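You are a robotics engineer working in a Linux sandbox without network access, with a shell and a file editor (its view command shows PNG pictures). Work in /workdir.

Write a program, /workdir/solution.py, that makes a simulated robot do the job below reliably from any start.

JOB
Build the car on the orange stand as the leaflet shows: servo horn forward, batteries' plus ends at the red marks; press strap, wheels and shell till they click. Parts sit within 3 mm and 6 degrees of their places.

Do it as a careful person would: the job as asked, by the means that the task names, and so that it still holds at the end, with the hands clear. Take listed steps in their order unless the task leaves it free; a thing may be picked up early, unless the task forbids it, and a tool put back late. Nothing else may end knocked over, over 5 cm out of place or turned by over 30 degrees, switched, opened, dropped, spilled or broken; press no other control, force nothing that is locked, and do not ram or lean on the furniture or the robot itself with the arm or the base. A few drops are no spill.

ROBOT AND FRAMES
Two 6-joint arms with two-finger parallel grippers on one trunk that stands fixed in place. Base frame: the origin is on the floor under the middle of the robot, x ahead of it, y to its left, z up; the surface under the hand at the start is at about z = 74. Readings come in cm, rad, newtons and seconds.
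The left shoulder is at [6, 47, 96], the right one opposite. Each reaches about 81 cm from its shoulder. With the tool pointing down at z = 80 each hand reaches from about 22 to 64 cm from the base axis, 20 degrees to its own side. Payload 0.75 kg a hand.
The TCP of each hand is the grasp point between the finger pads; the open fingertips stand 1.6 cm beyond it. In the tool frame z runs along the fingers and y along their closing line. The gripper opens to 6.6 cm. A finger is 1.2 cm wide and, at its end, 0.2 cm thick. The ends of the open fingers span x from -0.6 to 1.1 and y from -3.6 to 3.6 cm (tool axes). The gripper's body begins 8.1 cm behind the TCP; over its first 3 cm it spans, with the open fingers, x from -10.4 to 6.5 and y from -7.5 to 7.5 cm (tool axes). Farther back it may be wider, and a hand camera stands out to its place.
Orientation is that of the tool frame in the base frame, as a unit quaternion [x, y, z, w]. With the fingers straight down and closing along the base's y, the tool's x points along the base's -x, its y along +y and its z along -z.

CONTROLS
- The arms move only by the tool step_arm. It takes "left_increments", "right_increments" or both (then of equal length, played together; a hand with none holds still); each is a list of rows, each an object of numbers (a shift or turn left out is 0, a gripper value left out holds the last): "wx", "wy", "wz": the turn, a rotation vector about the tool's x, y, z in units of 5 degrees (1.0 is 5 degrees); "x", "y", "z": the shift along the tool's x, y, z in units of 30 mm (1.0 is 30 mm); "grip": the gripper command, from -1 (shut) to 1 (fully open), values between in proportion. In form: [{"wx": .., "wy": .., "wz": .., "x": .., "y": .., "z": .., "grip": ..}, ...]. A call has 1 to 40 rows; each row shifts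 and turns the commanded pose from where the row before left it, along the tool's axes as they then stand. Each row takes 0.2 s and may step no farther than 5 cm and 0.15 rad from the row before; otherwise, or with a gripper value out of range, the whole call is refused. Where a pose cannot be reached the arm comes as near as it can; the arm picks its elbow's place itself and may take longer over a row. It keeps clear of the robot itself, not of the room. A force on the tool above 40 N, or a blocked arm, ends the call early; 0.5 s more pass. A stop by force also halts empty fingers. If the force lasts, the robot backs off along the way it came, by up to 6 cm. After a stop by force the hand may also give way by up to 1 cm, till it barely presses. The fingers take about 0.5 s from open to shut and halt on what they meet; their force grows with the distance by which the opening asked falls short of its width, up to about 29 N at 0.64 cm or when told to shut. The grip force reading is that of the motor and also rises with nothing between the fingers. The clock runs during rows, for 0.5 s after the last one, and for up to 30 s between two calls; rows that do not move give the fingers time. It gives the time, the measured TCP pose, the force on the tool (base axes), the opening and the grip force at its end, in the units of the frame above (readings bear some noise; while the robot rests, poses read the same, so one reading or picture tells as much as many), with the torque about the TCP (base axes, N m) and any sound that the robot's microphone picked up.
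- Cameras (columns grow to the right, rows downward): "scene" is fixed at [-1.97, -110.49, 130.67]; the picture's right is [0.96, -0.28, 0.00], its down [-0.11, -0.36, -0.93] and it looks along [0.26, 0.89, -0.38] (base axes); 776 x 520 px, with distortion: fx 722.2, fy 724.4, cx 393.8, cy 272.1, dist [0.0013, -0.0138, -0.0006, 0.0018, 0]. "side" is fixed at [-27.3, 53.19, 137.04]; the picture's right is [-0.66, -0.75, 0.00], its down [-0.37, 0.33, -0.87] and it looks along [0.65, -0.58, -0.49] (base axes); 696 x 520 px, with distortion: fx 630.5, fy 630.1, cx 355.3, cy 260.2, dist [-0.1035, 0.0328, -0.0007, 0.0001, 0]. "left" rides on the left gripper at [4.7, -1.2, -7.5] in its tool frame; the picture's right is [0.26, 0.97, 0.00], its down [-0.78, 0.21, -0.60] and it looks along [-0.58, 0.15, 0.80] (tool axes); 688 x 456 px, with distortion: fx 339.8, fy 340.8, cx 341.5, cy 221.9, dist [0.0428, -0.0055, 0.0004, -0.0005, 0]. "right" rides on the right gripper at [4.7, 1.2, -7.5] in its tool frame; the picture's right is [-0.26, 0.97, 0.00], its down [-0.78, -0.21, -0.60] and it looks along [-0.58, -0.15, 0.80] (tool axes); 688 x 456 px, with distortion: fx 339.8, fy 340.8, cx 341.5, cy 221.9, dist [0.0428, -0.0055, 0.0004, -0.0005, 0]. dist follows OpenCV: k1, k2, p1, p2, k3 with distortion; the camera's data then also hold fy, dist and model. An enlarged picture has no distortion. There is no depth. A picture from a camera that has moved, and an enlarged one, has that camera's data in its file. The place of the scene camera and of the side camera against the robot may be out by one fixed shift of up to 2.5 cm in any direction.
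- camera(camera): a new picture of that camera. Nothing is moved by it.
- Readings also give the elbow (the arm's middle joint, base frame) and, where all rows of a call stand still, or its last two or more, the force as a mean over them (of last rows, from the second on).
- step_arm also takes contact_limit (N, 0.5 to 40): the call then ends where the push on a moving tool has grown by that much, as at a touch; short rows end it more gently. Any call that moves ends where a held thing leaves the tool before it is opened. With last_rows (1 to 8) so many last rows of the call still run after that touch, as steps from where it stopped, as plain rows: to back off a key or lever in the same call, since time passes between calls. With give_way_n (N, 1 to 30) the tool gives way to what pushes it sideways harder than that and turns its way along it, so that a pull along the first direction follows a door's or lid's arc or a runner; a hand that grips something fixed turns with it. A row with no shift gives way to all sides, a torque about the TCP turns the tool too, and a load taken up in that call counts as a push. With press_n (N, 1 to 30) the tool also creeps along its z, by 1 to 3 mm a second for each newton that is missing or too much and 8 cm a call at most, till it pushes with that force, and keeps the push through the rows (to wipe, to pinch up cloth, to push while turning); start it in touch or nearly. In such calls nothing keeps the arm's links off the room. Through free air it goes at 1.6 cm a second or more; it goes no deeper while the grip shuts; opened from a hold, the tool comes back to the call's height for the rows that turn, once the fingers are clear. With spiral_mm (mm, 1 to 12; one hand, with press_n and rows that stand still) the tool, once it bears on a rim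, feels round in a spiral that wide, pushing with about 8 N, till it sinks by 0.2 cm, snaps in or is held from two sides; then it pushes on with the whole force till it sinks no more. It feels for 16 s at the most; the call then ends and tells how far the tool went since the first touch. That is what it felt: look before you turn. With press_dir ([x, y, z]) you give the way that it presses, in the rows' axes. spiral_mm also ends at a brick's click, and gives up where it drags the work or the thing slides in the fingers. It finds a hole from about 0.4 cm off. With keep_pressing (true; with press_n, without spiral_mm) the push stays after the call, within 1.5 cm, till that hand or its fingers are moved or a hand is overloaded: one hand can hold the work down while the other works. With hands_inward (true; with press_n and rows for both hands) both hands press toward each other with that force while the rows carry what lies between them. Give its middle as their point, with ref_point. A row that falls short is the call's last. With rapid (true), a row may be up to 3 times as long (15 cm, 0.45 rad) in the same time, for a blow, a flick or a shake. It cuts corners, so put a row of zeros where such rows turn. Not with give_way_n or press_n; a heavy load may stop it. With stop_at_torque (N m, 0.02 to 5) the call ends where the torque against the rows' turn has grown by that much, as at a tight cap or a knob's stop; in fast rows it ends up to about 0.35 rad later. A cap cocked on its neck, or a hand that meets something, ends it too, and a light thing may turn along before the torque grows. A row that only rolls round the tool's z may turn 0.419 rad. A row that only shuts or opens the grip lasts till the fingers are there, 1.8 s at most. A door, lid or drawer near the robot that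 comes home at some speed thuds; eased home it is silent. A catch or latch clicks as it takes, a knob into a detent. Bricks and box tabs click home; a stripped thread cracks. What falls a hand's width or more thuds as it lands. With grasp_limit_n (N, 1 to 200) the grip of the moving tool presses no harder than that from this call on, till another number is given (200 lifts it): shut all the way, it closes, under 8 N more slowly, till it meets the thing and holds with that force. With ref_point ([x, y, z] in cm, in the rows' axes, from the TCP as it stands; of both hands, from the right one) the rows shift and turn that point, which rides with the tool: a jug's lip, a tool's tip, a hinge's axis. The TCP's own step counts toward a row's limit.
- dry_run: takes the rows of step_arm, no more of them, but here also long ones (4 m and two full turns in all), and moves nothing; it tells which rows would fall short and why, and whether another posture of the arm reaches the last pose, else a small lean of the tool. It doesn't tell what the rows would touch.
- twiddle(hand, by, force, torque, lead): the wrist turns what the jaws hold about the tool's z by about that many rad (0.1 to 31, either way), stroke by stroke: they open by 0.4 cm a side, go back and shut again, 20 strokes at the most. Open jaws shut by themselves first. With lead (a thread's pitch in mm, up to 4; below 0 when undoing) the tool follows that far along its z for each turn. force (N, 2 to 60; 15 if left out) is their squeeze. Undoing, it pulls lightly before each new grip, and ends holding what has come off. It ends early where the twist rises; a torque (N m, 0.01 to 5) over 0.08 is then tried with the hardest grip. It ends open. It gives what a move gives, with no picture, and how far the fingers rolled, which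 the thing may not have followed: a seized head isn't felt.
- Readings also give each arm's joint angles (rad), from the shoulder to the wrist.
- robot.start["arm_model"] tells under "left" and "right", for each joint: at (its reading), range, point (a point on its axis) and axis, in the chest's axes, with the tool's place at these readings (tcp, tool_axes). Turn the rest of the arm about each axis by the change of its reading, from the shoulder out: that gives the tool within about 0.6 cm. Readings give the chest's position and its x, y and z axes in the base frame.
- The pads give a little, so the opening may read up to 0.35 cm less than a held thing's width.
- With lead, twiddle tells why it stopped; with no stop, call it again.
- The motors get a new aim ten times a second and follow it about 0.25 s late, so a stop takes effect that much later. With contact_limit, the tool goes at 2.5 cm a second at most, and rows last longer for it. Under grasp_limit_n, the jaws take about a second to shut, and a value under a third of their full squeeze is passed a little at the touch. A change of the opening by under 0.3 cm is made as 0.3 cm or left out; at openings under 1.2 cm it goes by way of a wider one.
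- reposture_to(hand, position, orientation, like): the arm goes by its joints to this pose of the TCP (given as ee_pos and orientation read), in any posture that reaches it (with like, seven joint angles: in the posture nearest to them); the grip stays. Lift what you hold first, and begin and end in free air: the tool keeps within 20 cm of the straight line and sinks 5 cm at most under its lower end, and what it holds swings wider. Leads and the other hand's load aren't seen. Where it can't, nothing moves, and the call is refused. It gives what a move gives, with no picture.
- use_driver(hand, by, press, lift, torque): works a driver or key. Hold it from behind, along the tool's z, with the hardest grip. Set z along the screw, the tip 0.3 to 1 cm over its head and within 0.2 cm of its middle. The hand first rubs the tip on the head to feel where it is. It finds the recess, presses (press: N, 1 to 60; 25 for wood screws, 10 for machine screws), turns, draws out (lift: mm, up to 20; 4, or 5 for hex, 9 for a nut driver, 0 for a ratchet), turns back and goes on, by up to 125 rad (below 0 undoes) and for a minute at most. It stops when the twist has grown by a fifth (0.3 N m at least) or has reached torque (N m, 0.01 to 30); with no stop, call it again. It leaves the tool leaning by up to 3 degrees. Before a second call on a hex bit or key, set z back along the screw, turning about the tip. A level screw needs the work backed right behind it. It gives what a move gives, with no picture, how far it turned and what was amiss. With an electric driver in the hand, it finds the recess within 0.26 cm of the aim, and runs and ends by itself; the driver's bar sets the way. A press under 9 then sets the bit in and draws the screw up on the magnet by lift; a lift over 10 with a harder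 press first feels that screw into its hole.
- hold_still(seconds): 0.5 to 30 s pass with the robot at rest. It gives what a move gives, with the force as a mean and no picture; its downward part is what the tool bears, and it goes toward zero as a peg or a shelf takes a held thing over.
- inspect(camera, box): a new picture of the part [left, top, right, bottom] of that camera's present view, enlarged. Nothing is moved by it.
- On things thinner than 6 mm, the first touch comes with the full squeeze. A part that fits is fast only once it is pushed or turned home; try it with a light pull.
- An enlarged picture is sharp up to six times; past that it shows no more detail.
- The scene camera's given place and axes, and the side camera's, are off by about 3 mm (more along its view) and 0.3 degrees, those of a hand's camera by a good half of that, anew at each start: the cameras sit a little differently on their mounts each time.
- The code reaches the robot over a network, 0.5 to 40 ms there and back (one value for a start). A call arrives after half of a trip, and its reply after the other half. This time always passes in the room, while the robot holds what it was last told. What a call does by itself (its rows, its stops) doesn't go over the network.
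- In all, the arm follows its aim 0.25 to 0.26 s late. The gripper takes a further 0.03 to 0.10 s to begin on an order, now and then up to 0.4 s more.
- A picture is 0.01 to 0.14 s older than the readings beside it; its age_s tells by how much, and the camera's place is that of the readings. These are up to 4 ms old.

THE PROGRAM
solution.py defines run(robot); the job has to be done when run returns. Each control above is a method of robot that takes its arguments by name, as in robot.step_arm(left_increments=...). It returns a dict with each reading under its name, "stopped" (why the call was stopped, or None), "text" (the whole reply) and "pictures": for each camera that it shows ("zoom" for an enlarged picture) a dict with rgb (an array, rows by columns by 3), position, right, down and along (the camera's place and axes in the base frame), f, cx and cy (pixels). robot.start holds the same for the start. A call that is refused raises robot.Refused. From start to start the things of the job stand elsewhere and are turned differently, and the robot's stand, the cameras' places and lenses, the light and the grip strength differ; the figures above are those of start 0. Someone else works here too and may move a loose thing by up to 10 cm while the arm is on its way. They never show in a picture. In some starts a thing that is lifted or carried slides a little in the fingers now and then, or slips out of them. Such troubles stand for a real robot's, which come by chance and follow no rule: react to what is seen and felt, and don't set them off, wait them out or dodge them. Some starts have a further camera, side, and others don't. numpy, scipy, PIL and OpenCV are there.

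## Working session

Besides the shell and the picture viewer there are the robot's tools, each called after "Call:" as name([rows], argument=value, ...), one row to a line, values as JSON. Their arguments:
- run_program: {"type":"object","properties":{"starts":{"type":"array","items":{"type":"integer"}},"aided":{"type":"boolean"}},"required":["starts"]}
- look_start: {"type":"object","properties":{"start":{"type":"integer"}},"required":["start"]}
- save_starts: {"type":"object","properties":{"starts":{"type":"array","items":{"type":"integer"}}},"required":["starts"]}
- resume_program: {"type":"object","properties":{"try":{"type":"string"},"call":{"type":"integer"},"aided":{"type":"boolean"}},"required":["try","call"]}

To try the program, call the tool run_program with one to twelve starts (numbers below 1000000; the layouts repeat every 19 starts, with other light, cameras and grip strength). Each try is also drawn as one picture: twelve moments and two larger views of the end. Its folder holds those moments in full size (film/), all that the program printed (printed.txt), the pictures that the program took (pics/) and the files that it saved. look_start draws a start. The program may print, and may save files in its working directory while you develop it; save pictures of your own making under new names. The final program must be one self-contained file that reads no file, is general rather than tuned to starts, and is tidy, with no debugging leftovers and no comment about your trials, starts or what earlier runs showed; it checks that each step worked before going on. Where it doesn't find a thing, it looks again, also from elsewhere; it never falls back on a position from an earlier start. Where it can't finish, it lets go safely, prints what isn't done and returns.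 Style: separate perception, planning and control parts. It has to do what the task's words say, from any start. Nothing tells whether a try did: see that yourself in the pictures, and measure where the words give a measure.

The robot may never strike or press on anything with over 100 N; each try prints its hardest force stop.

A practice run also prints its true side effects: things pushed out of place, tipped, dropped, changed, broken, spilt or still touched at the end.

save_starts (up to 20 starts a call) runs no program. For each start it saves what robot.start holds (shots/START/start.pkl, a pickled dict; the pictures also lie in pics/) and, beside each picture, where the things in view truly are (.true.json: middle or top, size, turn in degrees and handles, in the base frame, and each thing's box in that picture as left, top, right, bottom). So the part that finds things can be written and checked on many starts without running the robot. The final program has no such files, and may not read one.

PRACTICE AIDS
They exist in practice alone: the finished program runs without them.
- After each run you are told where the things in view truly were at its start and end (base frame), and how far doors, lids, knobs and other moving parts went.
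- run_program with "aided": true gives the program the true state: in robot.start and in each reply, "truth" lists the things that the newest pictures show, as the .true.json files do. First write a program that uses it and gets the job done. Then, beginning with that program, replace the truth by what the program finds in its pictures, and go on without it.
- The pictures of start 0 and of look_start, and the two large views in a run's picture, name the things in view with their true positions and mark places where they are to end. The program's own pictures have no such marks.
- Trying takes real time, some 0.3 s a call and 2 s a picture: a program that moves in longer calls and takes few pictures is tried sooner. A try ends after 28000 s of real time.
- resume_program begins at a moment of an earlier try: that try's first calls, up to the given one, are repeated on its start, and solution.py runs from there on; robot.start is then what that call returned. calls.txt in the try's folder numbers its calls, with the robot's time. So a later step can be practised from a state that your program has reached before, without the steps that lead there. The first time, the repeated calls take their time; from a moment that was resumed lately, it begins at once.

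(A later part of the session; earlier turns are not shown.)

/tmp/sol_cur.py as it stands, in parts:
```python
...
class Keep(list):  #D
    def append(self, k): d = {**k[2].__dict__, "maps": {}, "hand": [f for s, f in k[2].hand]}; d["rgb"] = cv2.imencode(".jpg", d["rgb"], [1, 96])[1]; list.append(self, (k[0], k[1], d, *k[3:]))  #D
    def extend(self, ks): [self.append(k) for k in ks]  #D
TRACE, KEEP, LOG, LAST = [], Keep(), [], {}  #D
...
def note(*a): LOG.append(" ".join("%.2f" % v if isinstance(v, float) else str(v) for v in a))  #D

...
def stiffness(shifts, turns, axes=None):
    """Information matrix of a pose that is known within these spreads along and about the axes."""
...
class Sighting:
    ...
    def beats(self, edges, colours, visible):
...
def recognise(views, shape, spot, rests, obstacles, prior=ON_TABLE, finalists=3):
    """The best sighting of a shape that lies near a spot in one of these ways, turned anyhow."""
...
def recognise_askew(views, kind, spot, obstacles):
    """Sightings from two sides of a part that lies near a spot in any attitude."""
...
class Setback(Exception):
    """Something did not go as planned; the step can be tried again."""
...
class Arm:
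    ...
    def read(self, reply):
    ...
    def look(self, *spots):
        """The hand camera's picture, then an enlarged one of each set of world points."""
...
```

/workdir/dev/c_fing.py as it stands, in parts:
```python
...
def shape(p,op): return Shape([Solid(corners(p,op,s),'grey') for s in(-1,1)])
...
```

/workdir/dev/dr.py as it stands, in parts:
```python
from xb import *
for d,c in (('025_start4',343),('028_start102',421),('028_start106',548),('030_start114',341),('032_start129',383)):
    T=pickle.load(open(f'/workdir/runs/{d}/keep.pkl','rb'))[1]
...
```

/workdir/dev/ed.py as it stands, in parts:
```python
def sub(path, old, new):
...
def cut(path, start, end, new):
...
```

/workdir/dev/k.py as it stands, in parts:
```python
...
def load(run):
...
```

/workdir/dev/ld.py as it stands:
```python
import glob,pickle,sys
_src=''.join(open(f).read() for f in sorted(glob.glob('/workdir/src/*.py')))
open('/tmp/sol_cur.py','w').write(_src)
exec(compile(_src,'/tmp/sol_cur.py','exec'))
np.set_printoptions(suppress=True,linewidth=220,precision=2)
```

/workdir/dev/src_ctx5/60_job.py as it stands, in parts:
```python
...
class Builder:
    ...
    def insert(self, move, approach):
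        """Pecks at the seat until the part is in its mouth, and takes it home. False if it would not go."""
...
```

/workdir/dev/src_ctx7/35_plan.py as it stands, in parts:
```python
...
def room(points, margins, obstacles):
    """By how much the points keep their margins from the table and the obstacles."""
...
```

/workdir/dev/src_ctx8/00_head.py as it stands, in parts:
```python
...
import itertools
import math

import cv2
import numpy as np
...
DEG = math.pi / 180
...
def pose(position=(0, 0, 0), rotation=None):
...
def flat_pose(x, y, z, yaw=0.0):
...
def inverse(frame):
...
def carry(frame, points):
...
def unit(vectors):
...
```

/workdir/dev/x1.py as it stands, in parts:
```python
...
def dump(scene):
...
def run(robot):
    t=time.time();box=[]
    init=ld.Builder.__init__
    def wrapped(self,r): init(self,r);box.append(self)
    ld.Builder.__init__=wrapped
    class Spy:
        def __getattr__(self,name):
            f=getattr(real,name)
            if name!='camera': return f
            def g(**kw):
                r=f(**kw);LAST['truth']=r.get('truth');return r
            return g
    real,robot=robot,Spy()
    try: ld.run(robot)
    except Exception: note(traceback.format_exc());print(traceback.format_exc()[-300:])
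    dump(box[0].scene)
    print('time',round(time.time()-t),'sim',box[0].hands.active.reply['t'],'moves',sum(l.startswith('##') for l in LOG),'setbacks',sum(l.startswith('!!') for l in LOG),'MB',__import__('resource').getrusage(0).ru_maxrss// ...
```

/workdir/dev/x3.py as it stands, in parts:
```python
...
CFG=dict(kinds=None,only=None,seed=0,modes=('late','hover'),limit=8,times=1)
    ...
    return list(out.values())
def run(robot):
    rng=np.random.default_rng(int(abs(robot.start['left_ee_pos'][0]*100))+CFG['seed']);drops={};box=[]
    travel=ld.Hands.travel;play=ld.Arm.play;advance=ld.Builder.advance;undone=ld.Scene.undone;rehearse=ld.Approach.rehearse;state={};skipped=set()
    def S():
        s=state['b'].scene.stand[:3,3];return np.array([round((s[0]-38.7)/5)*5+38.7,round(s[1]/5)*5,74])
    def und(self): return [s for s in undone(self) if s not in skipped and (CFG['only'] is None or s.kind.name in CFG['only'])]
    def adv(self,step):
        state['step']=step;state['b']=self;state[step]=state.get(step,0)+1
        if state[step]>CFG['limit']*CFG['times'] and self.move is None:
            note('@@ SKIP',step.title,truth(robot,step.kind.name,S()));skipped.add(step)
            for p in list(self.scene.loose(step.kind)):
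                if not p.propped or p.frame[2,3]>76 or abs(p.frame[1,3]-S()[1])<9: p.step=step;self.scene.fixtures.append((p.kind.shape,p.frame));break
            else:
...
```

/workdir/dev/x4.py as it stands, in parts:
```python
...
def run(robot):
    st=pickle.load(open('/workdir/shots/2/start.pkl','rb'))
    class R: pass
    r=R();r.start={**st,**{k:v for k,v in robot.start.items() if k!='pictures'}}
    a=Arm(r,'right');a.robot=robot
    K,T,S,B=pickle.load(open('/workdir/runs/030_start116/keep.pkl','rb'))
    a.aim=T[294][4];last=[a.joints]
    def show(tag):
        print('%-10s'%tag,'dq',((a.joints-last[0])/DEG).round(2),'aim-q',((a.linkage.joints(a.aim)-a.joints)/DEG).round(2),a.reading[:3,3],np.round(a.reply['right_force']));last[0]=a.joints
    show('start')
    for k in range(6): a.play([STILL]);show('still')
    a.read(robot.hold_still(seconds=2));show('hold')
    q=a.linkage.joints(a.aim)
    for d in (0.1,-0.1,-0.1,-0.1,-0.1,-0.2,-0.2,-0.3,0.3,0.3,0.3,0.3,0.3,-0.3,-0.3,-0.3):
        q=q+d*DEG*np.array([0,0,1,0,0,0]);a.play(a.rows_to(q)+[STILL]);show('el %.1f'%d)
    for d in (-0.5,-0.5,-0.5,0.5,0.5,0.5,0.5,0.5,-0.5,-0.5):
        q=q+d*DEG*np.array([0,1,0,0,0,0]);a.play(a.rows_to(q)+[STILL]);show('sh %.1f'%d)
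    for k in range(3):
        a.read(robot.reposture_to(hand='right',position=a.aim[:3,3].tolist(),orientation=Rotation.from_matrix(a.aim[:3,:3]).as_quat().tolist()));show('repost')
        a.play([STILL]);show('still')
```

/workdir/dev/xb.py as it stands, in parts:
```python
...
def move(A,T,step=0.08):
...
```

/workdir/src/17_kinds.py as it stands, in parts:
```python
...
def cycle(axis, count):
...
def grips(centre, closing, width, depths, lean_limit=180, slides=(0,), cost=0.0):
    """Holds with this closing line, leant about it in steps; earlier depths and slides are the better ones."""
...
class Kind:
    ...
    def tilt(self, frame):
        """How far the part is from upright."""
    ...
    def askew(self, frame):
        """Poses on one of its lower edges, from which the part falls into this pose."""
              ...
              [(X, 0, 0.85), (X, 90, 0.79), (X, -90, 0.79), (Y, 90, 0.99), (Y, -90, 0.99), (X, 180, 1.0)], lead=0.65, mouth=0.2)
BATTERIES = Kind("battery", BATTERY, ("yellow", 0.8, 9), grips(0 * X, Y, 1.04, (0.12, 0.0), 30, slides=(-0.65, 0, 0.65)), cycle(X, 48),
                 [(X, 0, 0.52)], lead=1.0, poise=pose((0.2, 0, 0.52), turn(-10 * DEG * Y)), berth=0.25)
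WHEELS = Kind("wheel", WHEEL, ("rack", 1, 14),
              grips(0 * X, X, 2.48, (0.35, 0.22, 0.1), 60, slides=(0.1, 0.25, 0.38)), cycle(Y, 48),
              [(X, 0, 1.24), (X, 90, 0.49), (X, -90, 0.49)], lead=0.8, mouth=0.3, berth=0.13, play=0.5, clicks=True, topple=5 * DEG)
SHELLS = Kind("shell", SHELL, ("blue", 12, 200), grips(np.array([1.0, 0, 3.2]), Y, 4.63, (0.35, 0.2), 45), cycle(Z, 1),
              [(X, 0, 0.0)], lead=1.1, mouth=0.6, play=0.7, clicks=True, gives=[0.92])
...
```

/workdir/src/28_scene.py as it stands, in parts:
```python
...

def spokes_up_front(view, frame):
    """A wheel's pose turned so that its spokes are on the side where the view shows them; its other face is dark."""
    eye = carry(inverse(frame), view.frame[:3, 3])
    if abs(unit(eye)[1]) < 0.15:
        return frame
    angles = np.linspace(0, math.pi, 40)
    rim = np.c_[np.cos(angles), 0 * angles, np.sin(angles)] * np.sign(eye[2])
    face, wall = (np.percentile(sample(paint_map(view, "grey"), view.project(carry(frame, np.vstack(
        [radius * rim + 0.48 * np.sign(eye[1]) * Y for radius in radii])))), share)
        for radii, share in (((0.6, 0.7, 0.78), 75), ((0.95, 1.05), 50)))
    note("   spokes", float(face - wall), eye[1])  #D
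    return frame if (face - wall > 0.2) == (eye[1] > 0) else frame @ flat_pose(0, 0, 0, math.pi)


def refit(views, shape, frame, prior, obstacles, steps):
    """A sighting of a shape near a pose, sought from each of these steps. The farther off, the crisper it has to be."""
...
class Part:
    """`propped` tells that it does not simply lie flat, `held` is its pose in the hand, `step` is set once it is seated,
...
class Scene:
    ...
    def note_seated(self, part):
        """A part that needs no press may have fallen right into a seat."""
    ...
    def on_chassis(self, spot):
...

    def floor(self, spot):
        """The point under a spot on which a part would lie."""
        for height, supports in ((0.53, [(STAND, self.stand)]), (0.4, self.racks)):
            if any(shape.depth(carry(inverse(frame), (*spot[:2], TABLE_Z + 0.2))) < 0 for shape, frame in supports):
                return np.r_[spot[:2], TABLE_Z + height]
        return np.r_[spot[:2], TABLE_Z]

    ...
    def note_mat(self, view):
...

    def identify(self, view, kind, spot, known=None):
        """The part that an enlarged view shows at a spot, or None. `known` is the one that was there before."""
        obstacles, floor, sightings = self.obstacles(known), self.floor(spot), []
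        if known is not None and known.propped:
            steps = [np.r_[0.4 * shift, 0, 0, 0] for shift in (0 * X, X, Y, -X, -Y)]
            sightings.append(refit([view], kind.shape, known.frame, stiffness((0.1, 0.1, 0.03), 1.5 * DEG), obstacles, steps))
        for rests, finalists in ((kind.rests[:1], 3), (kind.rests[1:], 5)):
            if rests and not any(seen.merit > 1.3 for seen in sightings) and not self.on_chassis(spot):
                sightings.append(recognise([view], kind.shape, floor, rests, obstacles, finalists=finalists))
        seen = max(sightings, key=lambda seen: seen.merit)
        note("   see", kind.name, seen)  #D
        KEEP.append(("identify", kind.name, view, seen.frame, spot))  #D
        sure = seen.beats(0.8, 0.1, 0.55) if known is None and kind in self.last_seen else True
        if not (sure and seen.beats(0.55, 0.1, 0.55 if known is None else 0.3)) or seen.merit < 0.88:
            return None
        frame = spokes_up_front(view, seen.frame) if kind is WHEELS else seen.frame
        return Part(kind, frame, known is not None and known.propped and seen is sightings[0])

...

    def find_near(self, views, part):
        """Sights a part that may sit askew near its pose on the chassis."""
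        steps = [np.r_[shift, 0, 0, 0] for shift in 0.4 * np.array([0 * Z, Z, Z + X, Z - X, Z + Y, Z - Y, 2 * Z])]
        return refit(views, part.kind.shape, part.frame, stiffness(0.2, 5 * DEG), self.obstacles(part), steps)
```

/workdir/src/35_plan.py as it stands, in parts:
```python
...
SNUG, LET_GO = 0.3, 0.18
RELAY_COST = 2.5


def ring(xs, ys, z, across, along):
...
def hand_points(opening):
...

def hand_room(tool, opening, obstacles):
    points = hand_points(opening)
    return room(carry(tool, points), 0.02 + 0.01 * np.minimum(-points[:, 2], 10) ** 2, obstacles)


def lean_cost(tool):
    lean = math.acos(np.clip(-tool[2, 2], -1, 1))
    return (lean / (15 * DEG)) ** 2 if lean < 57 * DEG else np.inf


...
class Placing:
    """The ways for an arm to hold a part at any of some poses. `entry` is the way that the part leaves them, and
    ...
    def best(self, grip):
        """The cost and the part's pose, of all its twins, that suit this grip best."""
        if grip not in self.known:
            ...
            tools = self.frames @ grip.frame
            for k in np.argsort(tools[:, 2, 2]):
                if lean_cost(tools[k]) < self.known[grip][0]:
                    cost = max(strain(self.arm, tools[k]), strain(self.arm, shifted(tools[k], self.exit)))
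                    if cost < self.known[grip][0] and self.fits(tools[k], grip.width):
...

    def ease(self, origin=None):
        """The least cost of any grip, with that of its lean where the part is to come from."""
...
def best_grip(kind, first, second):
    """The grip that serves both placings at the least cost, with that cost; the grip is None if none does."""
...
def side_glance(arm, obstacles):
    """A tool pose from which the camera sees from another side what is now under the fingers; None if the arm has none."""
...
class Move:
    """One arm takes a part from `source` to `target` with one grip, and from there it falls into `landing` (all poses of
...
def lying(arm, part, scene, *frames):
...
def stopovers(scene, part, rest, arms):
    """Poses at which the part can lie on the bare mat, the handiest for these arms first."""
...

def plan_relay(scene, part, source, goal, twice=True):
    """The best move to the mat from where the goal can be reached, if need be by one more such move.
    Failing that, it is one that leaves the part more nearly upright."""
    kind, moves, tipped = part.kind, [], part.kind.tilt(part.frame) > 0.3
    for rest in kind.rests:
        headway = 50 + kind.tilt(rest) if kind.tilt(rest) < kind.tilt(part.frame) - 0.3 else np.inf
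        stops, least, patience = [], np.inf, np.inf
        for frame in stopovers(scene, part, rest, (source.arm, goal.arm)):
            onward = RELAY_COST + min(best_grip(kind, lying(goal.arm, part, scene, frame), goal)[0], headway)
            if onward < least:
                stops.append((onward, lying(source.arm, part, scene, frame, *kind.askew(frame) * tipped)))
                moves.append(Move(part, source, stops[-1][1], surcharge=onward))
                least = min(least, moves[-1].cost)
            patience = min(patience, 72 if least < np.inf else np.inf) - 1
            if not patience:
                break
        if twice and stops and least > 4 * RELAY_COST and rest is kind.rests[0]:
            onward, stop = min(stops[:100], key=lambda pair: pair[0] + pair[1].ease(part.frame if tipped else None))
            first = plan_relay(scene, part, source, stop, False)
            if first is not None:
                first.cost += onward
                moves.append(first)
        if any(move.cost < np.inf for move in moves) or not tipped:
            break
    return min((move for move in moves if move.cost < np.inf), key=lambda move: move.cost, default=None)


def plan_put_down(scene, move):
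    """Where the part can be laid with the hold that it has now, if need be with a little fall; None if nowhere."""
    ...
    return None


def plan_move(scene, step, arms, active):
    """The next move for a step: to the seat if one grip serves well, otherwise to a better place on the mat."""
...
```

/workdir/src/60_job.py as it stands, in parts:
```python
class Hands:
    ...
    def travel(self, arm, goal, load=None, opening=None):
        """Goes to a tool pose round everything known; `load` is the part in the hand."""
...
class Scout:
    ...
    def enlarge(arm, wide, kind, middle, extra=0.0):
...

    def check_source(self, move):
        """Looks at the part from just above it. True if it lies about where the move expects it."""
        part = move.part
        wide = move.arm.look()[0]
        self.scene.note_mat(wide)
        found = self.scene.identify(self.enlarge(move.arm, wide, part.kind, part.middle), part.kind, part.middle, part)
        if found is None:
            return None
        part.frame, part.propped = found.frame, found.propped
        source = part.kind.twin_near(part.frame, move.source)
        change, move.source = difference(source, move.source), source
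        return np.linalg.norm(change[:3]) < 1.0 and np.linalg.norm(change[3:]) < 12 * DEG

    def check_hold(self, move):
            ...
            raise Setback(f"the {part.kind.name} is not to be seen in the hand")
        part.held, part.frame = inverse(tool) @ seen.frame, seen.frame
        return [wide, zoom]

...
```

```bash
cd /workdir/dev; cat > /tmp/e1.py <<'E'
from ed import *
sub('00_head.py','import math\n','import math\nimport time\n')
# ---- identify
cut('28_scene.py','    def identify(self','    def find_near','''    def sight_lying(self, views, kind, spot, rests, obstacles, finalists):
        """A sighting of a part that lies in one of these ways on whatever is under it."""
        floor = self.floor(spot)
        seen = recognise(views, kind.shape, floor, rests, obstacles, finalists=finalists)
        under = self.floor(carry(seen.frame, kind.shape.middle))
        return seen if under[2] == floor[2] else recognise(views, kind.shape, under, rests, obstacles, finalists=finalists)

    def identify(self, view, kind, spot, known=None):
        """The part that an enlarged view shows at a spot, or None. `known` is the one that was there before."""
        obstacles, sightings, fallen = self.obstacles(known), [], kind in self.last_seen
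        if known is not None and known.propped:
            steps = [np.r_[0.4 * shift, 0, 0, 0] for shift in (0 * X, X, Y, -X, -Y)]
            sightings.append(refit([view], kind.shape, known.frame, stiffness((0.1, 0.1, 0.03), 1.5 * DEG), obstacles, steps))
        for rests, finalists in ((kind.rests[:1], 3), (kind.rests[1:], 5)):
            settled = any(seen.merit > 1.3 and (seen.edges > 0.88 or not fallen) for seen in sightings)
            if rests and not settled and not self.on_chassis(spot):
                sightings.append(self.sight_lying([view], kind, spot, rests, obstacles, finalists))
        seen = max(sightings, key=lambda seen: seen.merit)
        note("   see", kind.name, seen)  #D
        KEEP.append(("identify", kind.name, view, seen.frame, spot))  #D
        edges, visible = (0.55, 0.3) if known is not None else (0.78 if fallen else 0.55, 0.55)
        if not seen.beats(edges, 0.1, visible) or seen.merit < 0.88:
            return None
        frame = spokes_up_front([view], seen.frame, known and known.frame) if kind is WHEELS else seen.frame
        return Part(kind, frame, known is not None and known.propped and seen is sightings[0])

    def identify_askew(self, views, kind, spot):
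        """The part that enlarged views from two sides show near a spot, lying on anything and anyhow; or None."""
        known = self.obstacles()
        covers = known + [(kind.backdrop, part.frame) for part in self.parts if part.kind is kind]
        sightings = [seen for seen in recognise_askew(views, kind, spot, covers)
                     if -0.3 < room(carry(seen.frame, np.vstack([kind.shape.middles, kind.shape.corners])), 0, known) < 1.0]
        seen = askew = max(sightings, key=lambda seen: seen.merit + seen.crispness, default=None)
        note("   askew", kind.name, seen, LAST.get("truth") and [(t["centre"], t["tilt"], t["yaw"]) for t in LAST["truth"] if kind.name in t["name"].split()[-1]])  #D
        KEEP.extend(("askew", kind.name, view, pose(spot) if seen is None else seen.frame, spot, [(p.kind.name, p.frame) for p in self.parts], self.stand, self.racks) for view in views)  #D
        if askew is not None and askew.frame[2, 3] < self.stand[2, 3] - 1:
            flat = self.sight_lying(views, kind, carry(askew.frame, kind.shape.middle), kind.rests, covers, 5)
            seen = flat if flat.merit > askew.merit - 0.05 else askew
            note("   askew flat", flat, seen is flat)  #D
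        if seen is None or not seen.beats(0.55, 0.1, 0.3) or seen.merit < 0.88:
            return None
        part = Part(kind, spokes_up_front(views, seen.frame) if kind is WHEELS else seen.frame, seen is askew)
        self.note_seated(part)
        return part

''')
cut('28_scene.py','def spokes_up_front','    angles = ','''def spokes_up_front(views, frame, before=None):
    """A wheel's pose turned so that its spokes are on the side where a view shows them; its other face is dark.
    Where no view shows a face, they stay on the side where they were before."""
    turned = frame @ flat_pose(0, 0, 0, math.pi)
    view = max(views, key=lambda view: abs(unit(carry(inverse(frame), view.frame[:3, 3]))[1]))
    eye = carry(inverse(frame), view.frame[:3, 3])
    if abs(unit(eye)[1]) < 0.15:
        return turned if before is not None and frame[:3, 1] @ before[:3, 1] < 0 else frame
''')
sub('28_scene.py','else frame @ flat_pose(0, 0, 0, math.pi)\n','else turned\n')
sub('28_scene.py','''    def floor(self''','''    def by_stand(self, spot):
        return (np.abs(carry(inverse(self.stand), spot)[:2]) < (10, 7)).all()

    def floor(self''')
# ---- kinds
sub('17_kinds.py','''slides=(0.1, 0.25, 0.38)), cycle(Y, 48),
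''','''slides=(0.1, 0.25, 0.38))
              + grips(0 * X, X, 2.48, (0.08,), 90, cost=2.5) + grips(0 * X, Y, 0.98, (0.0,), 0, cost=4), cycle(Y, 48),
''')
sub('17_kinds.py','topple=5 * DEG','topple=10 * DEG')
sub('17_kinds.py','''("yellow", 0.8, 9), grips(0 * X, Y, 1.04, (0.12, 0.0), 30, slides=(-0.65, 0, 0.65)), cycle(X, 48),
''','''("yellow", 0.8, 9),
                 grips(0 * X, Y, 1.04, (0.12, 0.0), 30, slides=(-0.65, 0, 0.65))
                 + grips(0 * X, Y, 1.04, (0.05,), 52.5, slides=(0, -1.4, 1.4), cost=5) + grips(0 * X, X, 4.4, (0.1,), 0, cost=6), cycle(X, 48),
''')
# ---- planning
cut('35_plan.py','def hand_room','def lean_cost','''HAND_MARGINS = 0.02 + 0.01 * np.minimum(-hand_points(0)[:, 2], 10) ** 2


def hand_room(tool, opening, obstacles):
    return room(carry(tool, hand_points(opening)), HAND_MARGINS, obstacles)


def table_room(tools, opening):
    """For many tool poses at once, the hand's room over the table."""
    return (tools[:, 2, :3] @ hand_points(opening).T - HAND_MARGINS).min(1) + tools[:, 2, 3] - TABLE_Z


''')
sub('35_plan.py','''            for k in np.argsort(tools[:, 2, 2]):
                if lean_cost(tools[k]) < self.known[grip][0]:
''','''            usable = np.nonzero(tools[:, 2, 2] < -0.5)[0]
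            usable = usable[table_room(tools[usable], grip.width + self.spare) > self.margin]
            for k in usable[np.argsort(tools[usable, 2, 2])]:
                if lean_cost(tools[k]) < self.known[grip][0]:
''')
cut('35_plan.py','def plan_relay','def plan_put_down','''def plan_relay(scene, part, source, goal, twice=True):
    """The best move to the mat from where the goal can be reached, if need be by one more such move.
    Failing that, it is one that leaves the part in the open and as upright as can be."""
    kind, moves, tipped = part.kind, [], part.kind.tilt(part.frame) > 0.3
    for rest in kind.rests:
        headway = (50 if kind.tilt(rest) < kind.tilt(part.frame) - 0.3 else 100 if twice else np.inf) + kind.tilt(rest)
        stops, least, patience, deadline = [], np.inf, np.inf, time.process_time() + PLANNING_TIME
        for frame in stopovers(scene, part, rest, (source.arm, goal.arm)):
            onward = RELAY_COST + min(best_grip(kind, lying(goal.arm, part, scene, frame), goal)[0], headway)
            if onward < least:
                stops.append((onward, lying(source.arm, part, scene, frame, *kind.askew(frame) * tipped)))
                moves.append(Move(part, source, stops[-1][1], surcharge=onward))
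                least = min(least, moves[-1].cost)
            patience = min(patience, 72 if least < np.inf else np.inf) - 1
            if not patience or time.process_time() > deadline:
                break
        if twice and stops and least > 4 * RELAY_COST and rest is kind.rests[0]:
            onward, stop = min(stops[:24], key=lambda pair: pair[0] + pair[1].ease(part.frame if tipped else None))
            first = plan_relay(scene, part, source, stop, False)
            if first is not None:
                first.cost += onward
                moves.append(first)
        if any(move.cost < np.inf for move in moves) or not tipped:
            break
    return min((move for move in moves if move.cost < np.inf), key=lambda move: move.cost, default=None)


''')
sub('35_plan.py','RELAY_COST = 2.5\n','RELAY_COST = 2.5\nPLANNING_TIME = 12\n')
cut('35_plan.py','def plan_move',None,'''def plan_among(scene, step, parts, arms, active):
    """The best move for one of these parts: to the seat if one grip serves well, otherwise to a better place on the mat."""
    kind = step.kind
    seat, entry = scene.stand @ step.release, scene.stand[:3, :3] @ step.entry
    obstacles = scene.obstacles(*parts) if len(parts) == 1 else scene.obstacles()
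    seats = {arm: Placing(arm, kind, [seat], obstacles, LET_GO, entry, kind.lead, kind.berth) for arm in arms}
    sources = [(part, lying(arm, part, scene, part.frame)) for arm in arms for part in parts]
    moves = [Move(part, source, seats[source.arm], step, 0.5 * (source.arm is not active)) for part, source in sources]
    if min(move.cost for move in moves) > RELAY_COST + 2:
        for part, source in sorted(sources, key=lambda pair: pair[1].ease())[:2]:
            if source.ease() < np.inf and (len(moves) == len(sources) or min(move.cost for move in moves) > 50):
                moves += filter(None, [plan_relay(scene, part, source, min(seats.values(), key=Placing.ease))])
    return min((move for move in moves if move.cost < np.inf), key=lambda move: move.cost, default=None)


def plan_move(scene, step, arms, active):
    """The next move for a step, or None. A part that has fallen by the stand is taken before the others."""
    loose = scene.loose(step.kind)
    fallen = [part for part in loose if scene.by_stand(part.middle)]
    choices = [[part] for part in fallen] + [[part for part in loose if part not in fallen]]
    return next(filter(None, (plan_among(scene, step, parts, arms, active) for parts in choices if parts)), None)


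''')
# ---- source check from a second side
cut('60_job.py','    def check_source','        part.frame, part.propped = found','''    def check_source(self, move):
        """Looks at the part from just above it, and if need be from one side too. True if it lies about where the move
        expects it, None if it is not to be seen."""
        arm, part, above = move.arm, move.part, move.arm.tool
        found = self.sight_again(arm, part)
        aside = None if found else side_glance(arm, self.scene.obstacles())
        if aside is not None:
            self.hands.travel(arm, aside)
            found = self.sight_again(arm, part)
            self.hands.travel(arm, above)
        if found is None:
            return None
''')
sub('60_job.py','''    def check_source(self''','''    def sight_again(self, arm, part):
        wide = arm.look()[0]
        self.scene.note_mat(wide)
        return self.scene.identify(self.enlarge(arm, wide, part.kind, part.middle), part.kind, part.middle, part)

    def check_source(self''')
sub('60_job.py','''        part.held, part.frame = inverse(tool) @ seen.frame, seen.frame
''','''        part.frame = spokes_up_front([zoom], seen.frame, seen.frame) if part.kind is WHEELS else seen.frame
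        part.held = inverse(tool) @ part.frame
        if part.frame is not seen.frame:
            raise Setback("the wheel is the wrong way round in the hand")
''')
E
PYTHONPATH=. python /tmp/e1.py; cat rt.py
```

```text
"""offline: can tipped parts be planned to their seats?"""
from pl import *
def sim(n,kind,rest,xy,yaw):
    sc,arms=make(n);step=[s for s in STEPS if s.kind is kind][0]
    for s in STEPS[:STEPS.index(step)]:
        p=sc.loose(s.kind)[0];p.step=s;p.frame=sc.stand@s.seat
    part=sc.loose(kind)[0]
    sc.parts=[p for p in sc.parts if p.kind is not kind or p is part or p.step]
    part.propped=False;part.frame=flat_pose(sc.stand[0,3]+xy[0],sc.stand[1,3]+xy[1],74,yaw*DEG)@rest
    sc.parts=[p for p in sc.parts if p is part or p.step or np.linalg.norm(p.middle-part.middle)>p.kind.shape.radius+2.5]
    out=[];active=arms[0];t0=time.time()
    for k in range(5):
        m=plan_move(sc,step,arms,active)
        if m is None: out.append('NONE');break
        active=m.arm
        out.append('%s%s%.1f'%(m.arm.side[0].upper(),'' if m.step else '~%d'%(kind.tilt(m.target)/DEG),m.cost))
        if m.step: break
        part.frame=m.landing
    return ' '.join(out)+' t%.0f'%(time.time()-t0)
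if __name__=='__main__':
    rng=np.random.default_rng(1)
    for kind in KINDS:
        if kind.name not in sys.argv[1]: continue
        for r,rest in enumerate(kind.rests[1:]):
            for n in map(int,sys.argv[2:]):
                xy=(rng.uniform(-5,3),rng.uniform(7.5,12));yaw=rng.uniform(0,360)
                print(kind.name,r+1,n,np.round(xy),int(yaw),sim(n,kind,rest,xy,yaw),flush=True)
```

```bash
cd /workdir/dev; (timeout 500 python rt.py wheel 0 1 2 3 7 > /tmp/a.txt 2>&1 &  timeout 500 python - > /tmp/b.txt 2>&1 <<'E'
from k import *
import ld
vals=[]
for run in ('032_start126','032_start127','032_start128','032_start129','030_start114','030_start116','034_start0','034_start3'):
    K,T,S=load(run);LOG.clear();n=0
    for k in K:
        if k[0]=='hold' and k[1]=='wheel':
            f=spokes_up_front([k[2]],k[3],k[3]);n+=f is not k[3]
    print(run,n,[l[10:].replace(' ','/') for l in LOG][:12])
E
timeout 300 python pl.py 0 1 2 >> /tmp/b.txt; wait); cat /tmp/a.txt /tmp/b.txt
```

```text
wheel 1 0 [-1. 12.] 51 L~1013.7 R1.3 t74
wheel 1 1 [3. 9.] 152 R~1015.7 R0.6 t32
wheel 1 2 [2. 9.] 197 L~1013.6 R1.1 t33
wheel 1 3 [-5. 11.] 193 L~1013.5 R1.1 t68
wheel 1 7 [-2. 11.] 109 L~1013.7 R1.3 t87
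wheel 2 0 [-1.  8.] 145 L~1015.8 R1.1 t66
wheel 2 1 [-3.  9.] 270 R~1015.7 R0.6 t29
wheel 2 2 [-3. 10.] 353 L~1015.7 R1.0 t27
wheel 2 3 [ 3. 11.] 194 L~1015.7 R1.0 t53
032_start126 0 ['0.90/4.35', '0.91/4.24', '-0.42/-4.53', '0.70/3.03']
032_start127 0 ['0.92/4.45', '-0.57/-3.51', '0.68/3.10', '-0.08/-6.68']
032_start128 0 ['0.99/4.35', '0.99/4.35', '0.99/4.35', '0.90/4.35', '1.35/4.34', '0.86/4.07', '-0.80/-3.63', '1.29/6.50']
032_start129 0 ['0.79/4.00', '0.94/4.41', '-0.47/-5.55', '0.83/3.70']
030_start114 0 ['0.89/4.13', '0.92/4.08', '0.99/4.61', '1.20/5.64', '1.13/5.21', '1.11/5.03', '1.07/5.02']
030_start116 0 ['0.94/4.12', '-1.06/-3.47', '1.42/5.56', '-0.46/-2.15', '-0.62/-2.43', '-0.68/-2.52', '-0.67/-2.54', '-0.33/-2.02', '-0.38/-2.02']
034_start0 0 ['0.94/4.56', '0.97/4.83', '1.13/5.30', '-0.68/-4.22', '1.11/5.76', '-0.29/-2.10', '-0.31/-2.00']
034_start3 0 ['1.02/4.83', '1.04/4.70', '1.04/4.63', '1.52/5.65', '-0.58/-4.38']
0 motL~3.8 motR1.2 strL~3.6 strR1.1 serR2.0 batR0.6 batR0.6 batR1.3 batR1.2 wheR0.5 wheR0.1 wheL1.4 wheL2.4 sheL~2.7 [26.5 -3.5] sheR0.7 t33
1 motL~5.3 motR2.7 strL~10.2 strR2.7 serR~6.7 serR0.1 batR2.1 batR3.2 batR1.4 batR2.0 wheR0.6 wheR1.5 wheR2.1 wheR4.9 sheL~13.6 [ 41.5 -10.5] sheR2.2 t40
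2 motL~6.9 motR4.6 strL~7.3 strR5.2 serL~3.9 serR1.3 batR1.2 batR2.5 batR2.9 batR7.0 wheR0.6 wheR2.0 wheL3.3 wheL7.5 sheL~10.6 [36.5 -5.5] sheR4.3 t43
```

```bash
cd /workdir/dev; python - <<'E'
s=open('x3.py').read()
s=s.replace("def run(robot):\n","""PER={}
def run(robot):
    for n in PER:
        if pickle.load(open(f'/workdir/shots/{n}/start.pkl','rb'))['left_ee_pos']==robot.start['left_ee_pos']: CFG.update(PER[n]);note('@@ cfg',n,PER[n])
""")
open('x3.py','w').write(s)
s=open('x1.py').read()
s=s.replace("    try: ld.run(robot)\n","""    import signal
    def alarm(*a): raise TimeoutError('wall clock')
    try: signal.signal(signal.SIGALRM,alarm);signal.alarm(WALL[0])
    except ValueError: note('no alarm')
    try: ld.run(robot)
""").replace("def run(robot):","WALL=[1300]\ndef run(robot):").replace("    dump(box","    signal.alarm(0);dump(box")
open('x1.py','w').write(s)
E
cat > ../solution.py <<'E'
import sys; sys.path.insert(0,'/workdir/dev')
from x3 import run, CFG, PER, x1
x1.WALL[0]=800
PER.update({8:dict(only=['wheel']),4:dict(only=['shell'],times=4,limit=4,modes=('late','late','hover')),5:dict(only=['battery']),6:dict(only=['motor','strap','servo'])})
E
```

```text
(no output)
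```

Call:
run_program(starts=[8,4,5,6], aided=true)

```text
start 8: the program ran to its end; ended at 614 s after 326 calls; force stops 0; side effects: none; picture: runs/035_start8/film.png
truly, at the start (base frame, cm): club motor middle [41.3, -19.2, 74.8], turned 170.0 degrees; steering servo middle [29.7, -9.3, 74.9], turned -11.0 degrees; race battery middle [48.5, -24.6, 74.9], turned 90.0 degrees; race battery middle [48.5, -28.8, 74.9], turned 90.0 degrees; race battery middle [48.5, -33.0, 74.9], turned 90.0 degrees; race battery middle [48.5, -37.2, 74.9], turned 90.0 degrees; motor strap middle [36.9, 21.2, 74.6], turned -129.0 degrees; race wheel middle [34.5, -24.7, 75.6], turned 0.0 degrees; race wheel middle [34.5, -29.3, 75.6], turned 0.0 degrees; race wheel middle [34.5, 9.3, 75.6], turned 180.0 degrees; race wheel middle [34.5, 4.7, 75.6], turned 180.0 degrees; blue body shell middle [46.8, 25.8, 75.9], turned 30.0 degrees; model car leaflet middle [61.0, -7.1, 88.3], turned -90.0 degrees
truly, at the end (base frame, cm): club motor middle [41.3, -19.2, 74.8], turned 170.0 degrees; steering servo middle [29.7, -9.3, 74.9], turned -11.0 degrees; race battery middle [48.5, -24.6, 74.9], turned 90.0 degrees; race battery middle [48.5, -28.8, 74.9], turned 90.0 degrees; race battery middle [48.5, -33.0, 74.9], turned 90.0 degrees; race battery middle [48.5, -37.2, 74.9], turned 90.0 degrees; motor strap middle [36.9, 21.2, 74.6], turned -129.0 degrees; race wheel middle [39.1, -14.6, 75.3], turned 0.0 degrees; race wheel middle [48.5, -7.0, 80.0], turned 180.0 degrees; race wheel middle [39.1, -7.0, 80.0], turned -180.0 degrees; race wheel middle [48.5, -13.0, 80.0], turned 0.0 degrees; blue body shell middle [46.8, 25.8, 75.9], turned 30.0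 degrees; white paint pot middle [58.8, -57.8, 76.2], turned -87.0 degrees; green paint pot middle [58.0, -63.0, 76.2], turned -85.0 degrees; red paint pot middle [63.5, -55.5, 76.2], turned -110.0 degrees; junior prize cup middle [51.5, -77.5, 78.9], turned -81.0 degrees
The car is built.
time 375 sim 614.4 moves 16 setbacks 11 MB 211

start 4: the program ran to its end; ended at 815 s after 376 calls; force stops 0; side effects: none; picture: runs/035_start4/film.png
truly, at the start (base frame, cm): club motor middle [27.8, 23.4, 74.8], turned -47.0 degrees; steering servo middle [39.9, 9.2, 74.9], turned -14.0 degrees; race battery middle [43.5, -19.6, 74.9], turned 90.0 degrees; race battery middle [43.5, -23.8, 74.9], turned 90.0 degrees; race battery middle [43.5, -28.0, 74.9], turned 90.0 degrees; race battery middle [43.5, -32.2, 74.9], turned 90.0 degrees; motor strap middle [26.9, -1.1, 74.6], turned -51.0 degrees; race wheel middle [29.5, -19.7, 75.6], turned 0.0 degrees; race wheel middle [29.5, -24.3, 75.6], turned 0.0 degrees; race wheel middle [29.5, 14.3, 75.6], turned -180.0 degrees; race wheel middle [29.5, 9.7, 75.6], turned -180.0 degrees; blue body shell middle [46.4, 27.0, 75.9], turned 107.0 degrees; model car leaflet middle [55.8, -5.7, 88.3], turned -91.0 degrees
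truly, at the end (base frame, cm): club motor middle [27.8, 23.4, 74.8], turned -47.0 degrees; steering servo middle [40.0, 9.2, 74.9], turned -14.0 degrees; race battery middle [43.5, -19.6, 74.9], turned 90.0 degrees; race battery middle [43.5, -23.8, 74.9], turned 90.0 degrees; race battery middle [43.5, -28.0, 74.9], turned 90.0 degrees; race battery middle [43.5, -32.2, 74.9], turned 90.0 degrees; motor strap middle [26.9, -1.1, 74.6], turned -51.0 degrees; race wheel middle [29.5, -19.7, 75.6], turned 0.0 degrees; race wheel middle [29.5, -24.3, 75.6], turned 0.0 degrees; race wheel middle [29.5, 14.3, 75.6], turned -180.0 degrees; race wheel middle [29.5, 9.7, 75.6], turned -180.0 degrees; blue body shell middle [35.2, 5.2, 75.8], turned -64.0 degrees; white paint pot middle [53.8, -52.8, 76.2], turned -87.0 degrees; green paint pot middle [53.0, -58.0, 76.2], turned -85.0 degrees; junior prize cup middle [46.5, -72.5, 78.9], turned -81.0 degrees; red paint pot middle [58.5, -50.5, 76.2], turned -110.0 degrees
Stopped: body shell: no shell can be reached
Not done: body shell
time 676 sim 815.2 moves 2 setbacks 13 MB 258

start 5: the program ran to its end; ended at 533 s after 302 calls; force stops 0; side effects: none; picture: runs/035_start5/film.png
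truly, at the start (base frame, cm): club motor middle [47.8, 3.7, 74.8], turned 58.0 degrees; steering servo middle [45.1, -3.0, 74.9], turned 113.0 degrees; race battery middle [48.5, -29.6, 74.9], turned 90.0 degrees; race battery middle [48.5, -33.8, 74.9], turned 90.0 degrees; race battery middle [48.5, -38.0, 74.9], turned 90.0 degrees; race battery middle [48.5, -42.2, 74.9], turned 90.0 degrees; motor strap middle [55.8, 9.8, 74.6], turned 117.0 degrees; race wheel middle [34.5, -29.7, 75.6], turned 0.0 degrees; race wheel middle [34.5, -34.3, 75.6], turned 0.0 degrees; race wheel middle [34.5, 4.3, 75.6], turned -180.0 degrees; race wheel middle [34.5, -0.3, 75.6], turned -180.0 degrees; blue body shell middle [46.4, 23.7, 75.9], turned 143.0 degrees; model car leaflet middle [61.5, -15.4, 88.3], turned -90.0 degrees
truly, at the end (base frame, cm): club motor middle [47.8, 3.7, 74.8], turned 58.0 degrees; steering servo middle [45.1, -3.0, 74.9], turned 113.0 degrees; race battery middle [42.8, -13.0, 79.8], turned 90.0 degrees; race battery middle [42.8, -14.3, 79.8], turned -90.0 degrees; race battery middle [42.7, -15.7, 79.8], turned -90.0 degrees; race battery middle [42.8, -17.0, 79.8], turned -90.0 degrees; motor strap middle [55.8, 9.8, 74.6], turned 117.0 degrees; race wheel middle [34.5, -29.7, 75.6], turned 0.0 degrees; race wheel middle [34.5, -34.3, 75.6], turned 0.0 degrees; race wheel middle [34.5, 4.3, 75.6], turned -180.0 degrees; race wheel middle [34.5, -0.3, 75.6], turned -180.0 degrees; blue body shell middle [46.4, 23.7, 75.9], turned 143.0 degrees; white paint pot middle [58.8, -62.8, 76.2], turned -87.0 degrees; green paint pot middle [58.0, -68.0, 76.2], turned -85.0 degrees; red paint pot middle [63.5, -60.5, 76.2], turned -110.0 degrees
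The car is built.
time 284 sim 532.8 moves 7 setbacks 4 MB 251

start 6: the program ran to its end; ended at 744 s after 320 calls; force stops 0; side effects: none; picture: runs/035_start6/film.png
truly, at the start (base frame, cm): club motor middle [29.3, -9.3, 74.8], turned 150.0 degrees; steering servo middle [36.9, -4.7, 74.9], turned -153.0 degrees; race battery middle [43.5, -29.6, 74.9], turned 90.0 degrees; race battery middle [43.5, -33.8, 74.9], turned 90.0 degrees; race battery middle [43.5, -38.0, 74.9], turned 90.0 degrees; race battery middle [43.5, -42.2, 74.9], turned 90.0 degrees; motor strap middle [45.0, -23.0, 74.6], turned -62.0 degrees; race wheel middle [29.5, -29.7, 75.6], turned 0.0 degrees; race wheel middle [29.5, -34.3, 75.6], turned 0.0 degrees; race wheel middle [29.5, 4.3, 75.6], turned 180.0 degrees; race wheel middle [29.5, -0.3, 75.6], turned 180.0 degrees; blue body shell middle [37.2, 14.9, 75.9], turned -127.0 degrees; model car leaflet middle [55.8, -8.6, 88.3], turned -90.0 degrees
truly, at the end (base frame, cm): club motor middle [42.2, -15.0, 80.0], turned -179.0 degrees; steering servo middle [46.5, -0.8, 74.8], turned -45.0 degrees; race battery middle [43.5, -29.6, 74.9], turned 90.0 degrees; race battery middle [43.5, -33.8, 74.9], turned 90.0 degrees; race battery middle [43.5, -38.0, 74.9], turned 90.0 degrees; race battery middle [43.5, -42.2, 74.9], turned 90.0 degrees; motor strap middle [41.8, -15.0, 80.4], turned -89.0 degrees; race wheel middle [29.5, -29.7, 75.6], turned 0.0 degrees; race wheel middle [29.5, -34.3, 75.6], turned 0.0 degrees; race wheel middle [29.5, 4.3, 75.6], turned 180.0 degrees; race wheel middle [29.5, -0.3, 75.6], turned 180.0 degrees; blue body shell middle [34.6, 23.7, 75.9], turned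 -136.0 degrees; white paint pot middle [53.8, -62.8, 76.2], turned -87.0 degrees; red paint pot middle [58.5, -60.5, 76.2], turned -110.0 degrees; green paint pot middle [53.0, -68.0, 76.2], turned -85.0 degrees; blue paint pot middle [59.2, -65.0, 76.2], turned -115.0 degrees
The car is built.
time 452 sim 743.8 moves 13 setbacks 11 MB 246
```

```bash
cd /workdir; python dev/dl.py 035
```

```text
== 035_start4
@@ cfg 4 {'only': ['shell'], 'times': 4, 'limit': 4, 'modes': ('late', 'late', 'hover')}
   L~ [48.85 26.96 74. ] to [38. 3. 74.] cost 4.47
   R! [38. 3. 74.] to [41.22 -4.99 79.24] cost 2.34
@@ drop body shell late tool [0.77 1.24 6.09] [(-8.5, 10.2, 1.8, 168, -64.0)] t 95
        askew shell None 
        (x3 more)
        askew shell [37.49  5.32 78.17] yaw -156 up -1.00  0.00 0.69 0.48 
        askew flat [34.15  1.48 74.  ] yaw -120 up 1.00  0.12 0.64 0.16 True
        askew shell None 
        (x1 more)
        askew shell [34.55  2.41 82.61] yaw -154 up -0.51  0.71 0.47 0.81 
     !! Setback no shell can be reached call 80
        askew shell None 
        askew shell [36.55  4.56 79.38] yaw -150 up -0.92  0.70 0.44 1.00 
     !! Setback no shell can be reached call 84
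        askew shell None 
        (x1 more)
        askew shell [37.06  5.02 78.27] yaw -154 up -0.99  0.81 0.40 1.00 
     !! Setback no shell can be reached call 91
        askew shell None 
        askew shell [37.19  5.26 78.09] yaw -157 up -1.00  0.60 0.47 1.00 
        askew flat [35.9  -0.23 74.  ] yaw -87 up 1.00  0.24 0.31 0.73 False
     !! Setback no shell can be reached call 95
        askew shell None 
        askew shell [37.    5.18 78.16] yaw -153 up -0.99  0.75 0.48 1.00 
        askew flat [36.44  0.9  74.  ] yaw -45 up 1.00  0.16 0.12 0.85 False
     !! Setback no shell can be reached call 99
        askew shell None 
        askew shell [37.03  5.1  78.17] yaw -153 up -0.99  0.79 0.45 1.00 
        askew flat [37.63  5.2  74.  ] yaw 25 up 1.00  0.18 0.28 1.00 False
     !! Setback no shell can be reached call 103
        askew shell None 
        askew shell [36.85  5.24 78.4 ] yaw -155 up -1.00  0.69 0.48 1.00 
     !! Setback no shell can be reached call 107
        askew shell None 
        askew shell [34.43  4.69 81.55] yaw -158 up -0.76  0.00 0.24 0.95 
        (x1 more)
     !! Setback no shell can be reached call 114
        askew shell None 
        askew shell [36.96  5.17 78.22] yaw -153 up -0.99  0.78 0.46 1.00 
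        askew flat [38.03  4.42 74.  ] yaw 32 up 1.00  0.19 0.11 1.00 False
     !! Setback no shell can be reached call 118
        askew shell None 
        askew shell [35.28  4.24 81.52] yaw -148 up -0.75  0.66 0.37 0.94 
     !! Setback no shell can be reached call 122
        askew shell None 
        (x1 more)
        askew shell [36.91  5.18 78.32] yaw -154 up -0.99  0.80 0.39 0.99 
     !! Setback no shell can be reached call 129
        askew shell None 
        (x1 more)
        askew shell [37.39  5.63 78.87] yaw -154 up -1.00  0.68 0.36 0.95 
     !! Setback no shell can be reached call 136
== 035_start5
@@ cfg 5 {'only': ['battery']}
   R! [ 50.07 -42.2 74.92] to [ 44.09 -17.06 80.28] cost 0.40
@@ drop battery in bay 1 late tool [-1.84 -2.11  4.13] [(4.8, -14.6, 0.9, 90, 90.0), (4.8, -18.8, 0.9, 90, 90.0), (4.8, -23.0, 0.9, 90, 90.0), (-0.8, -2.1, 6.1, 100, -77.0)] t 87
        askew battery [ 44.35 -17.07  80.19] yaw 178 up 0.98  0.94 0.54 1.00 
   R! [ 44.35 -17.07 80.19] to [ 44.09 -17.06 80.28] cost 0.79
        (x1 more)
@@ drop battery in bay 3 late tool [-1.08  0.76  3.95] [(10.0, -7.0, 0.5, 90, 0.0), (4.8, -18.8, 0.9, 90, 90.0), (4.8, -23.0, 0.9, 90, 90.0), (-0.9, -2.0, 5.8, 90, -90.0)] t 151
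        askew battery [ 55.16 -22.11  74.55] yaw -90 up 0.98  0.87 0.63 1.00 
        askew flat [ 55.2  -22.11  74.52] yaw -91 up 1.00  0.74 0.64 1.00 False
   R! [ 50.05 -33.8 74.92] to [ 44.06 -14.34 80.27] cost 0.65
        (x1 more)
@@ drop battery in bay 2 late tool [ 0.07 -0.87  4.05] [(10.0, -7.0, 0.5, 90, 0.0), (-0.9, 0.7, 5.8, 90, -90.0), (-0.7, -0.7, 6.1, 80, -88.0), (-0.9, -2.0, 5.8, 90, -90.0)] t 216
        askew battery [ 44.46 -15.67  80.34] yaw 0 up 0.97  0.86 0.31 1.00 
   R! [ 44.46 -15.67 80.34] to [ 44.47 -15.69 80.28] cost 0.80
        (x1 more)
@@ drop battery in bay 4 hover tool [-0.37  2.03  1.92] [(-0.9, 2.0, 5.8, 90, 90.0), (-0.9, 0.7, 5.8, 90, -90.0), (-1.0, -0.7, 5.8, 90, -90.0), (-0.9, -2.0, 5.8, 90, -90.0)] t 275
        askew battery [ 44.24 -12.97  79.92] yaw 0 up 0.98  0.92 0.73 0.98 
== 035_start6
@@ cfg 6 {'only': ['motor', 'strap', 'servo']}
   R! [ 29.33 -10.98 74.77] to [ 42.42 -17.01 80.21] cost 0.26
@@ drop motor late tool [ 3.18 -0.01  3.18] [(3.7, -0.1, 6.2, 7, 175.0)] t 63
        askew motor [ 42.5  -17.03  80.14] yaw -5 up 0.99  0.85 0.74 0.99 
   R! [ 42.5 -17.03 80.14] to [ 42.42 -17.01 80.21] cost 0.11
        (x1 more)
@@ drop motor strap hover tool [3.12 0.06 2.26] [(3.1, 0.0, 6.5, 0, -90.0)] t 113
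   R! [ 36.65 -14.03 75.16] to [ 42.31 -17. 80.41] cost 10.41
     !! Lost the strap is not where it was call 72
        askew strap [ 42.37 -17.    80.37] yaw 0 up 1.00  0.88 0.88 0.39 
   R! [ 42.37 -17. 80.37] to [ 42.31 -17. 80.41] cost 0.10
        (x1 more)
@@ drop steering servo late tool [-4.7  -0.01  3.45] [(7.8, 14.2, 0.8, 90, -45.0)] t 203
   L~ [46.95 -2.66 74.79] to [27. -6.5 75.07] cost 11.52
     !! Setback the servo has moved call 159
   L~ [46.97 -2.74 74.79] to [27.5 7.5 75.05] cost 15.88
     !! Setback the servo has moved call 166
   R~ [46.78 -2.75 74.99] to [34. -9. 75.22] cost 13.96
     !! Setback the servo has moved call 170
   L~ [46.94 -2.67 74.79] to [32. 8.5 75.05] cost 15.94
     !! Setback the servo has moved call 173
   L~ [46.97 -2.74 74.78] to [27.5 7.5 75.05] cost 15.90
     !! Setback the servo has moved call 180
   L~ [46.9 -2.6 74.79] to [32. 8.5 75.05] cost 15.92
     !! Setback the servo has moved call 183
   L~ [46.96 -2.74 74.79] to [27.5 7.5 75.05] cost 15.89
     !! Setback the servo has moved call 190
@@ SKIP steering servo [(7.8, 14.2, 0.8, 90, -45.0)]
== 035_start8
@@ cfg 8 {'only': ['wheel']}
   R! [ 33.97 -23.65 75.63] to [ 38.61 -12. 80.06] cost 0.56
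@@ drop front left wheel hover tool [-4.57 -4.14  0.39] [(-4.6, -4.6, 1.3, 90, 0.0), (-9.2, -19.3, 1.6, 90, 0.0), (-9.2, 19.3, 1.6, 90, 180.0), (-9.2, 14.7, 1.6, 90, 180.0)] t 65
   R! [ 38.59 -13.64 75.24] to [ 38.6 -12. 80.03] cost 1.04
     !! Setback the wheel has moved call 30
   R! [ 38.9 -13.68 75.24] to [ 38.6 -12. 80.03] cost 0.95
     !! Setback the wheel has moved call 32
   R! [ 38.58 -13.71 75.24] to [ 38.6 -12. 80.03] cost 1.03
     !! Setback the wheel has moved call 34
   R! [ 38.78 -13.7 75.24] to [ 38.6 -12. 80.03] cost 0.95
     !! Setback the wheel has moved call 36
   R! [ 38.58 -13.71 75.24] to [ 38.6 -12. 80.03] cost 1.03
     !! Setback the wheel has moved call 38
   R! [ 38.89 -13.69 75.24] to [ 38.6 -12. 80.03] cost 1.15
     !! Setback the wheel has moved call 40
   R! [ 38.58 -13.7 75.24] to [ 38.6 -12. 80.03] cost 1.03
     !! Setback the wheel has moved call 42
@@ SKIP front left wheel [(-4.6, -4.6, 1.3, 90, 0.0), (-9.2, -19.3, 1.6, 90, 0.0), (-9.2, 19.3, 1.6, 90, 180.0), (-9.2, 14.7, 1.6, 90, 180.0)]
   R! [ 33.97 -28.25 75.63] to [ 48.02 -11.97 80.04] cost 0.14
@@ drop rear left wheel late tool [ 4.83 -4.27  1.86] [(-4.6, -4.6, 1.3, 90, 0.0), (4.2, -7.3, 0.5, 180, 4.0), (-9.2, 19.3, 1.6, 90, 180.0), (-9.2, 14.7, 1.6, 90, 180.0)] t 134
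   R! [33.98 5.69 75.63] to [ 48.02 -11.97 80.04] cost 1.00
        (x1 more)
@@ drop front right wheel hover tool [-4.54  4.05  0.62] [(-4.6, -4.6, 1.3, 90, 0.0), (4.2, -7.3, 0.5, 180, 4.0), (-4.6, 4.5, 1.3, 90, -180.0), (4.8, -3.0, 6.0, 90, 0.0)] t 192
   R! [38.65 -4.51 75.24] to [38.56 -5.97 80.03] cost 0.66
   R~ [ 47.44 -16.27 74.49] to [ 39.5 -23.5 75.26] cost 16.07
   R! [ 39.5 -23.5 75.24] to [47.99 -5.94 80.04] cost 0.91
@@ drop rear right wheel late tool [4.87 3.99 1.5 ] [(-4.6, -4.6, 1.3, 90, 0.0), (-4.5, 14.2, 1.3, 90, 142.0), (-4.6, 3.0, 6.0, 90, -180.0), (4.8, -3.0, 6.0, 90, 0.0)] t 310
   L~ [38.7 5.3 75.24] to [30.5 1. 75.24] cost 3.54
   R! [30.5 1. 75.24] to [47.99 -5.94 80.04] cost 1.44
```

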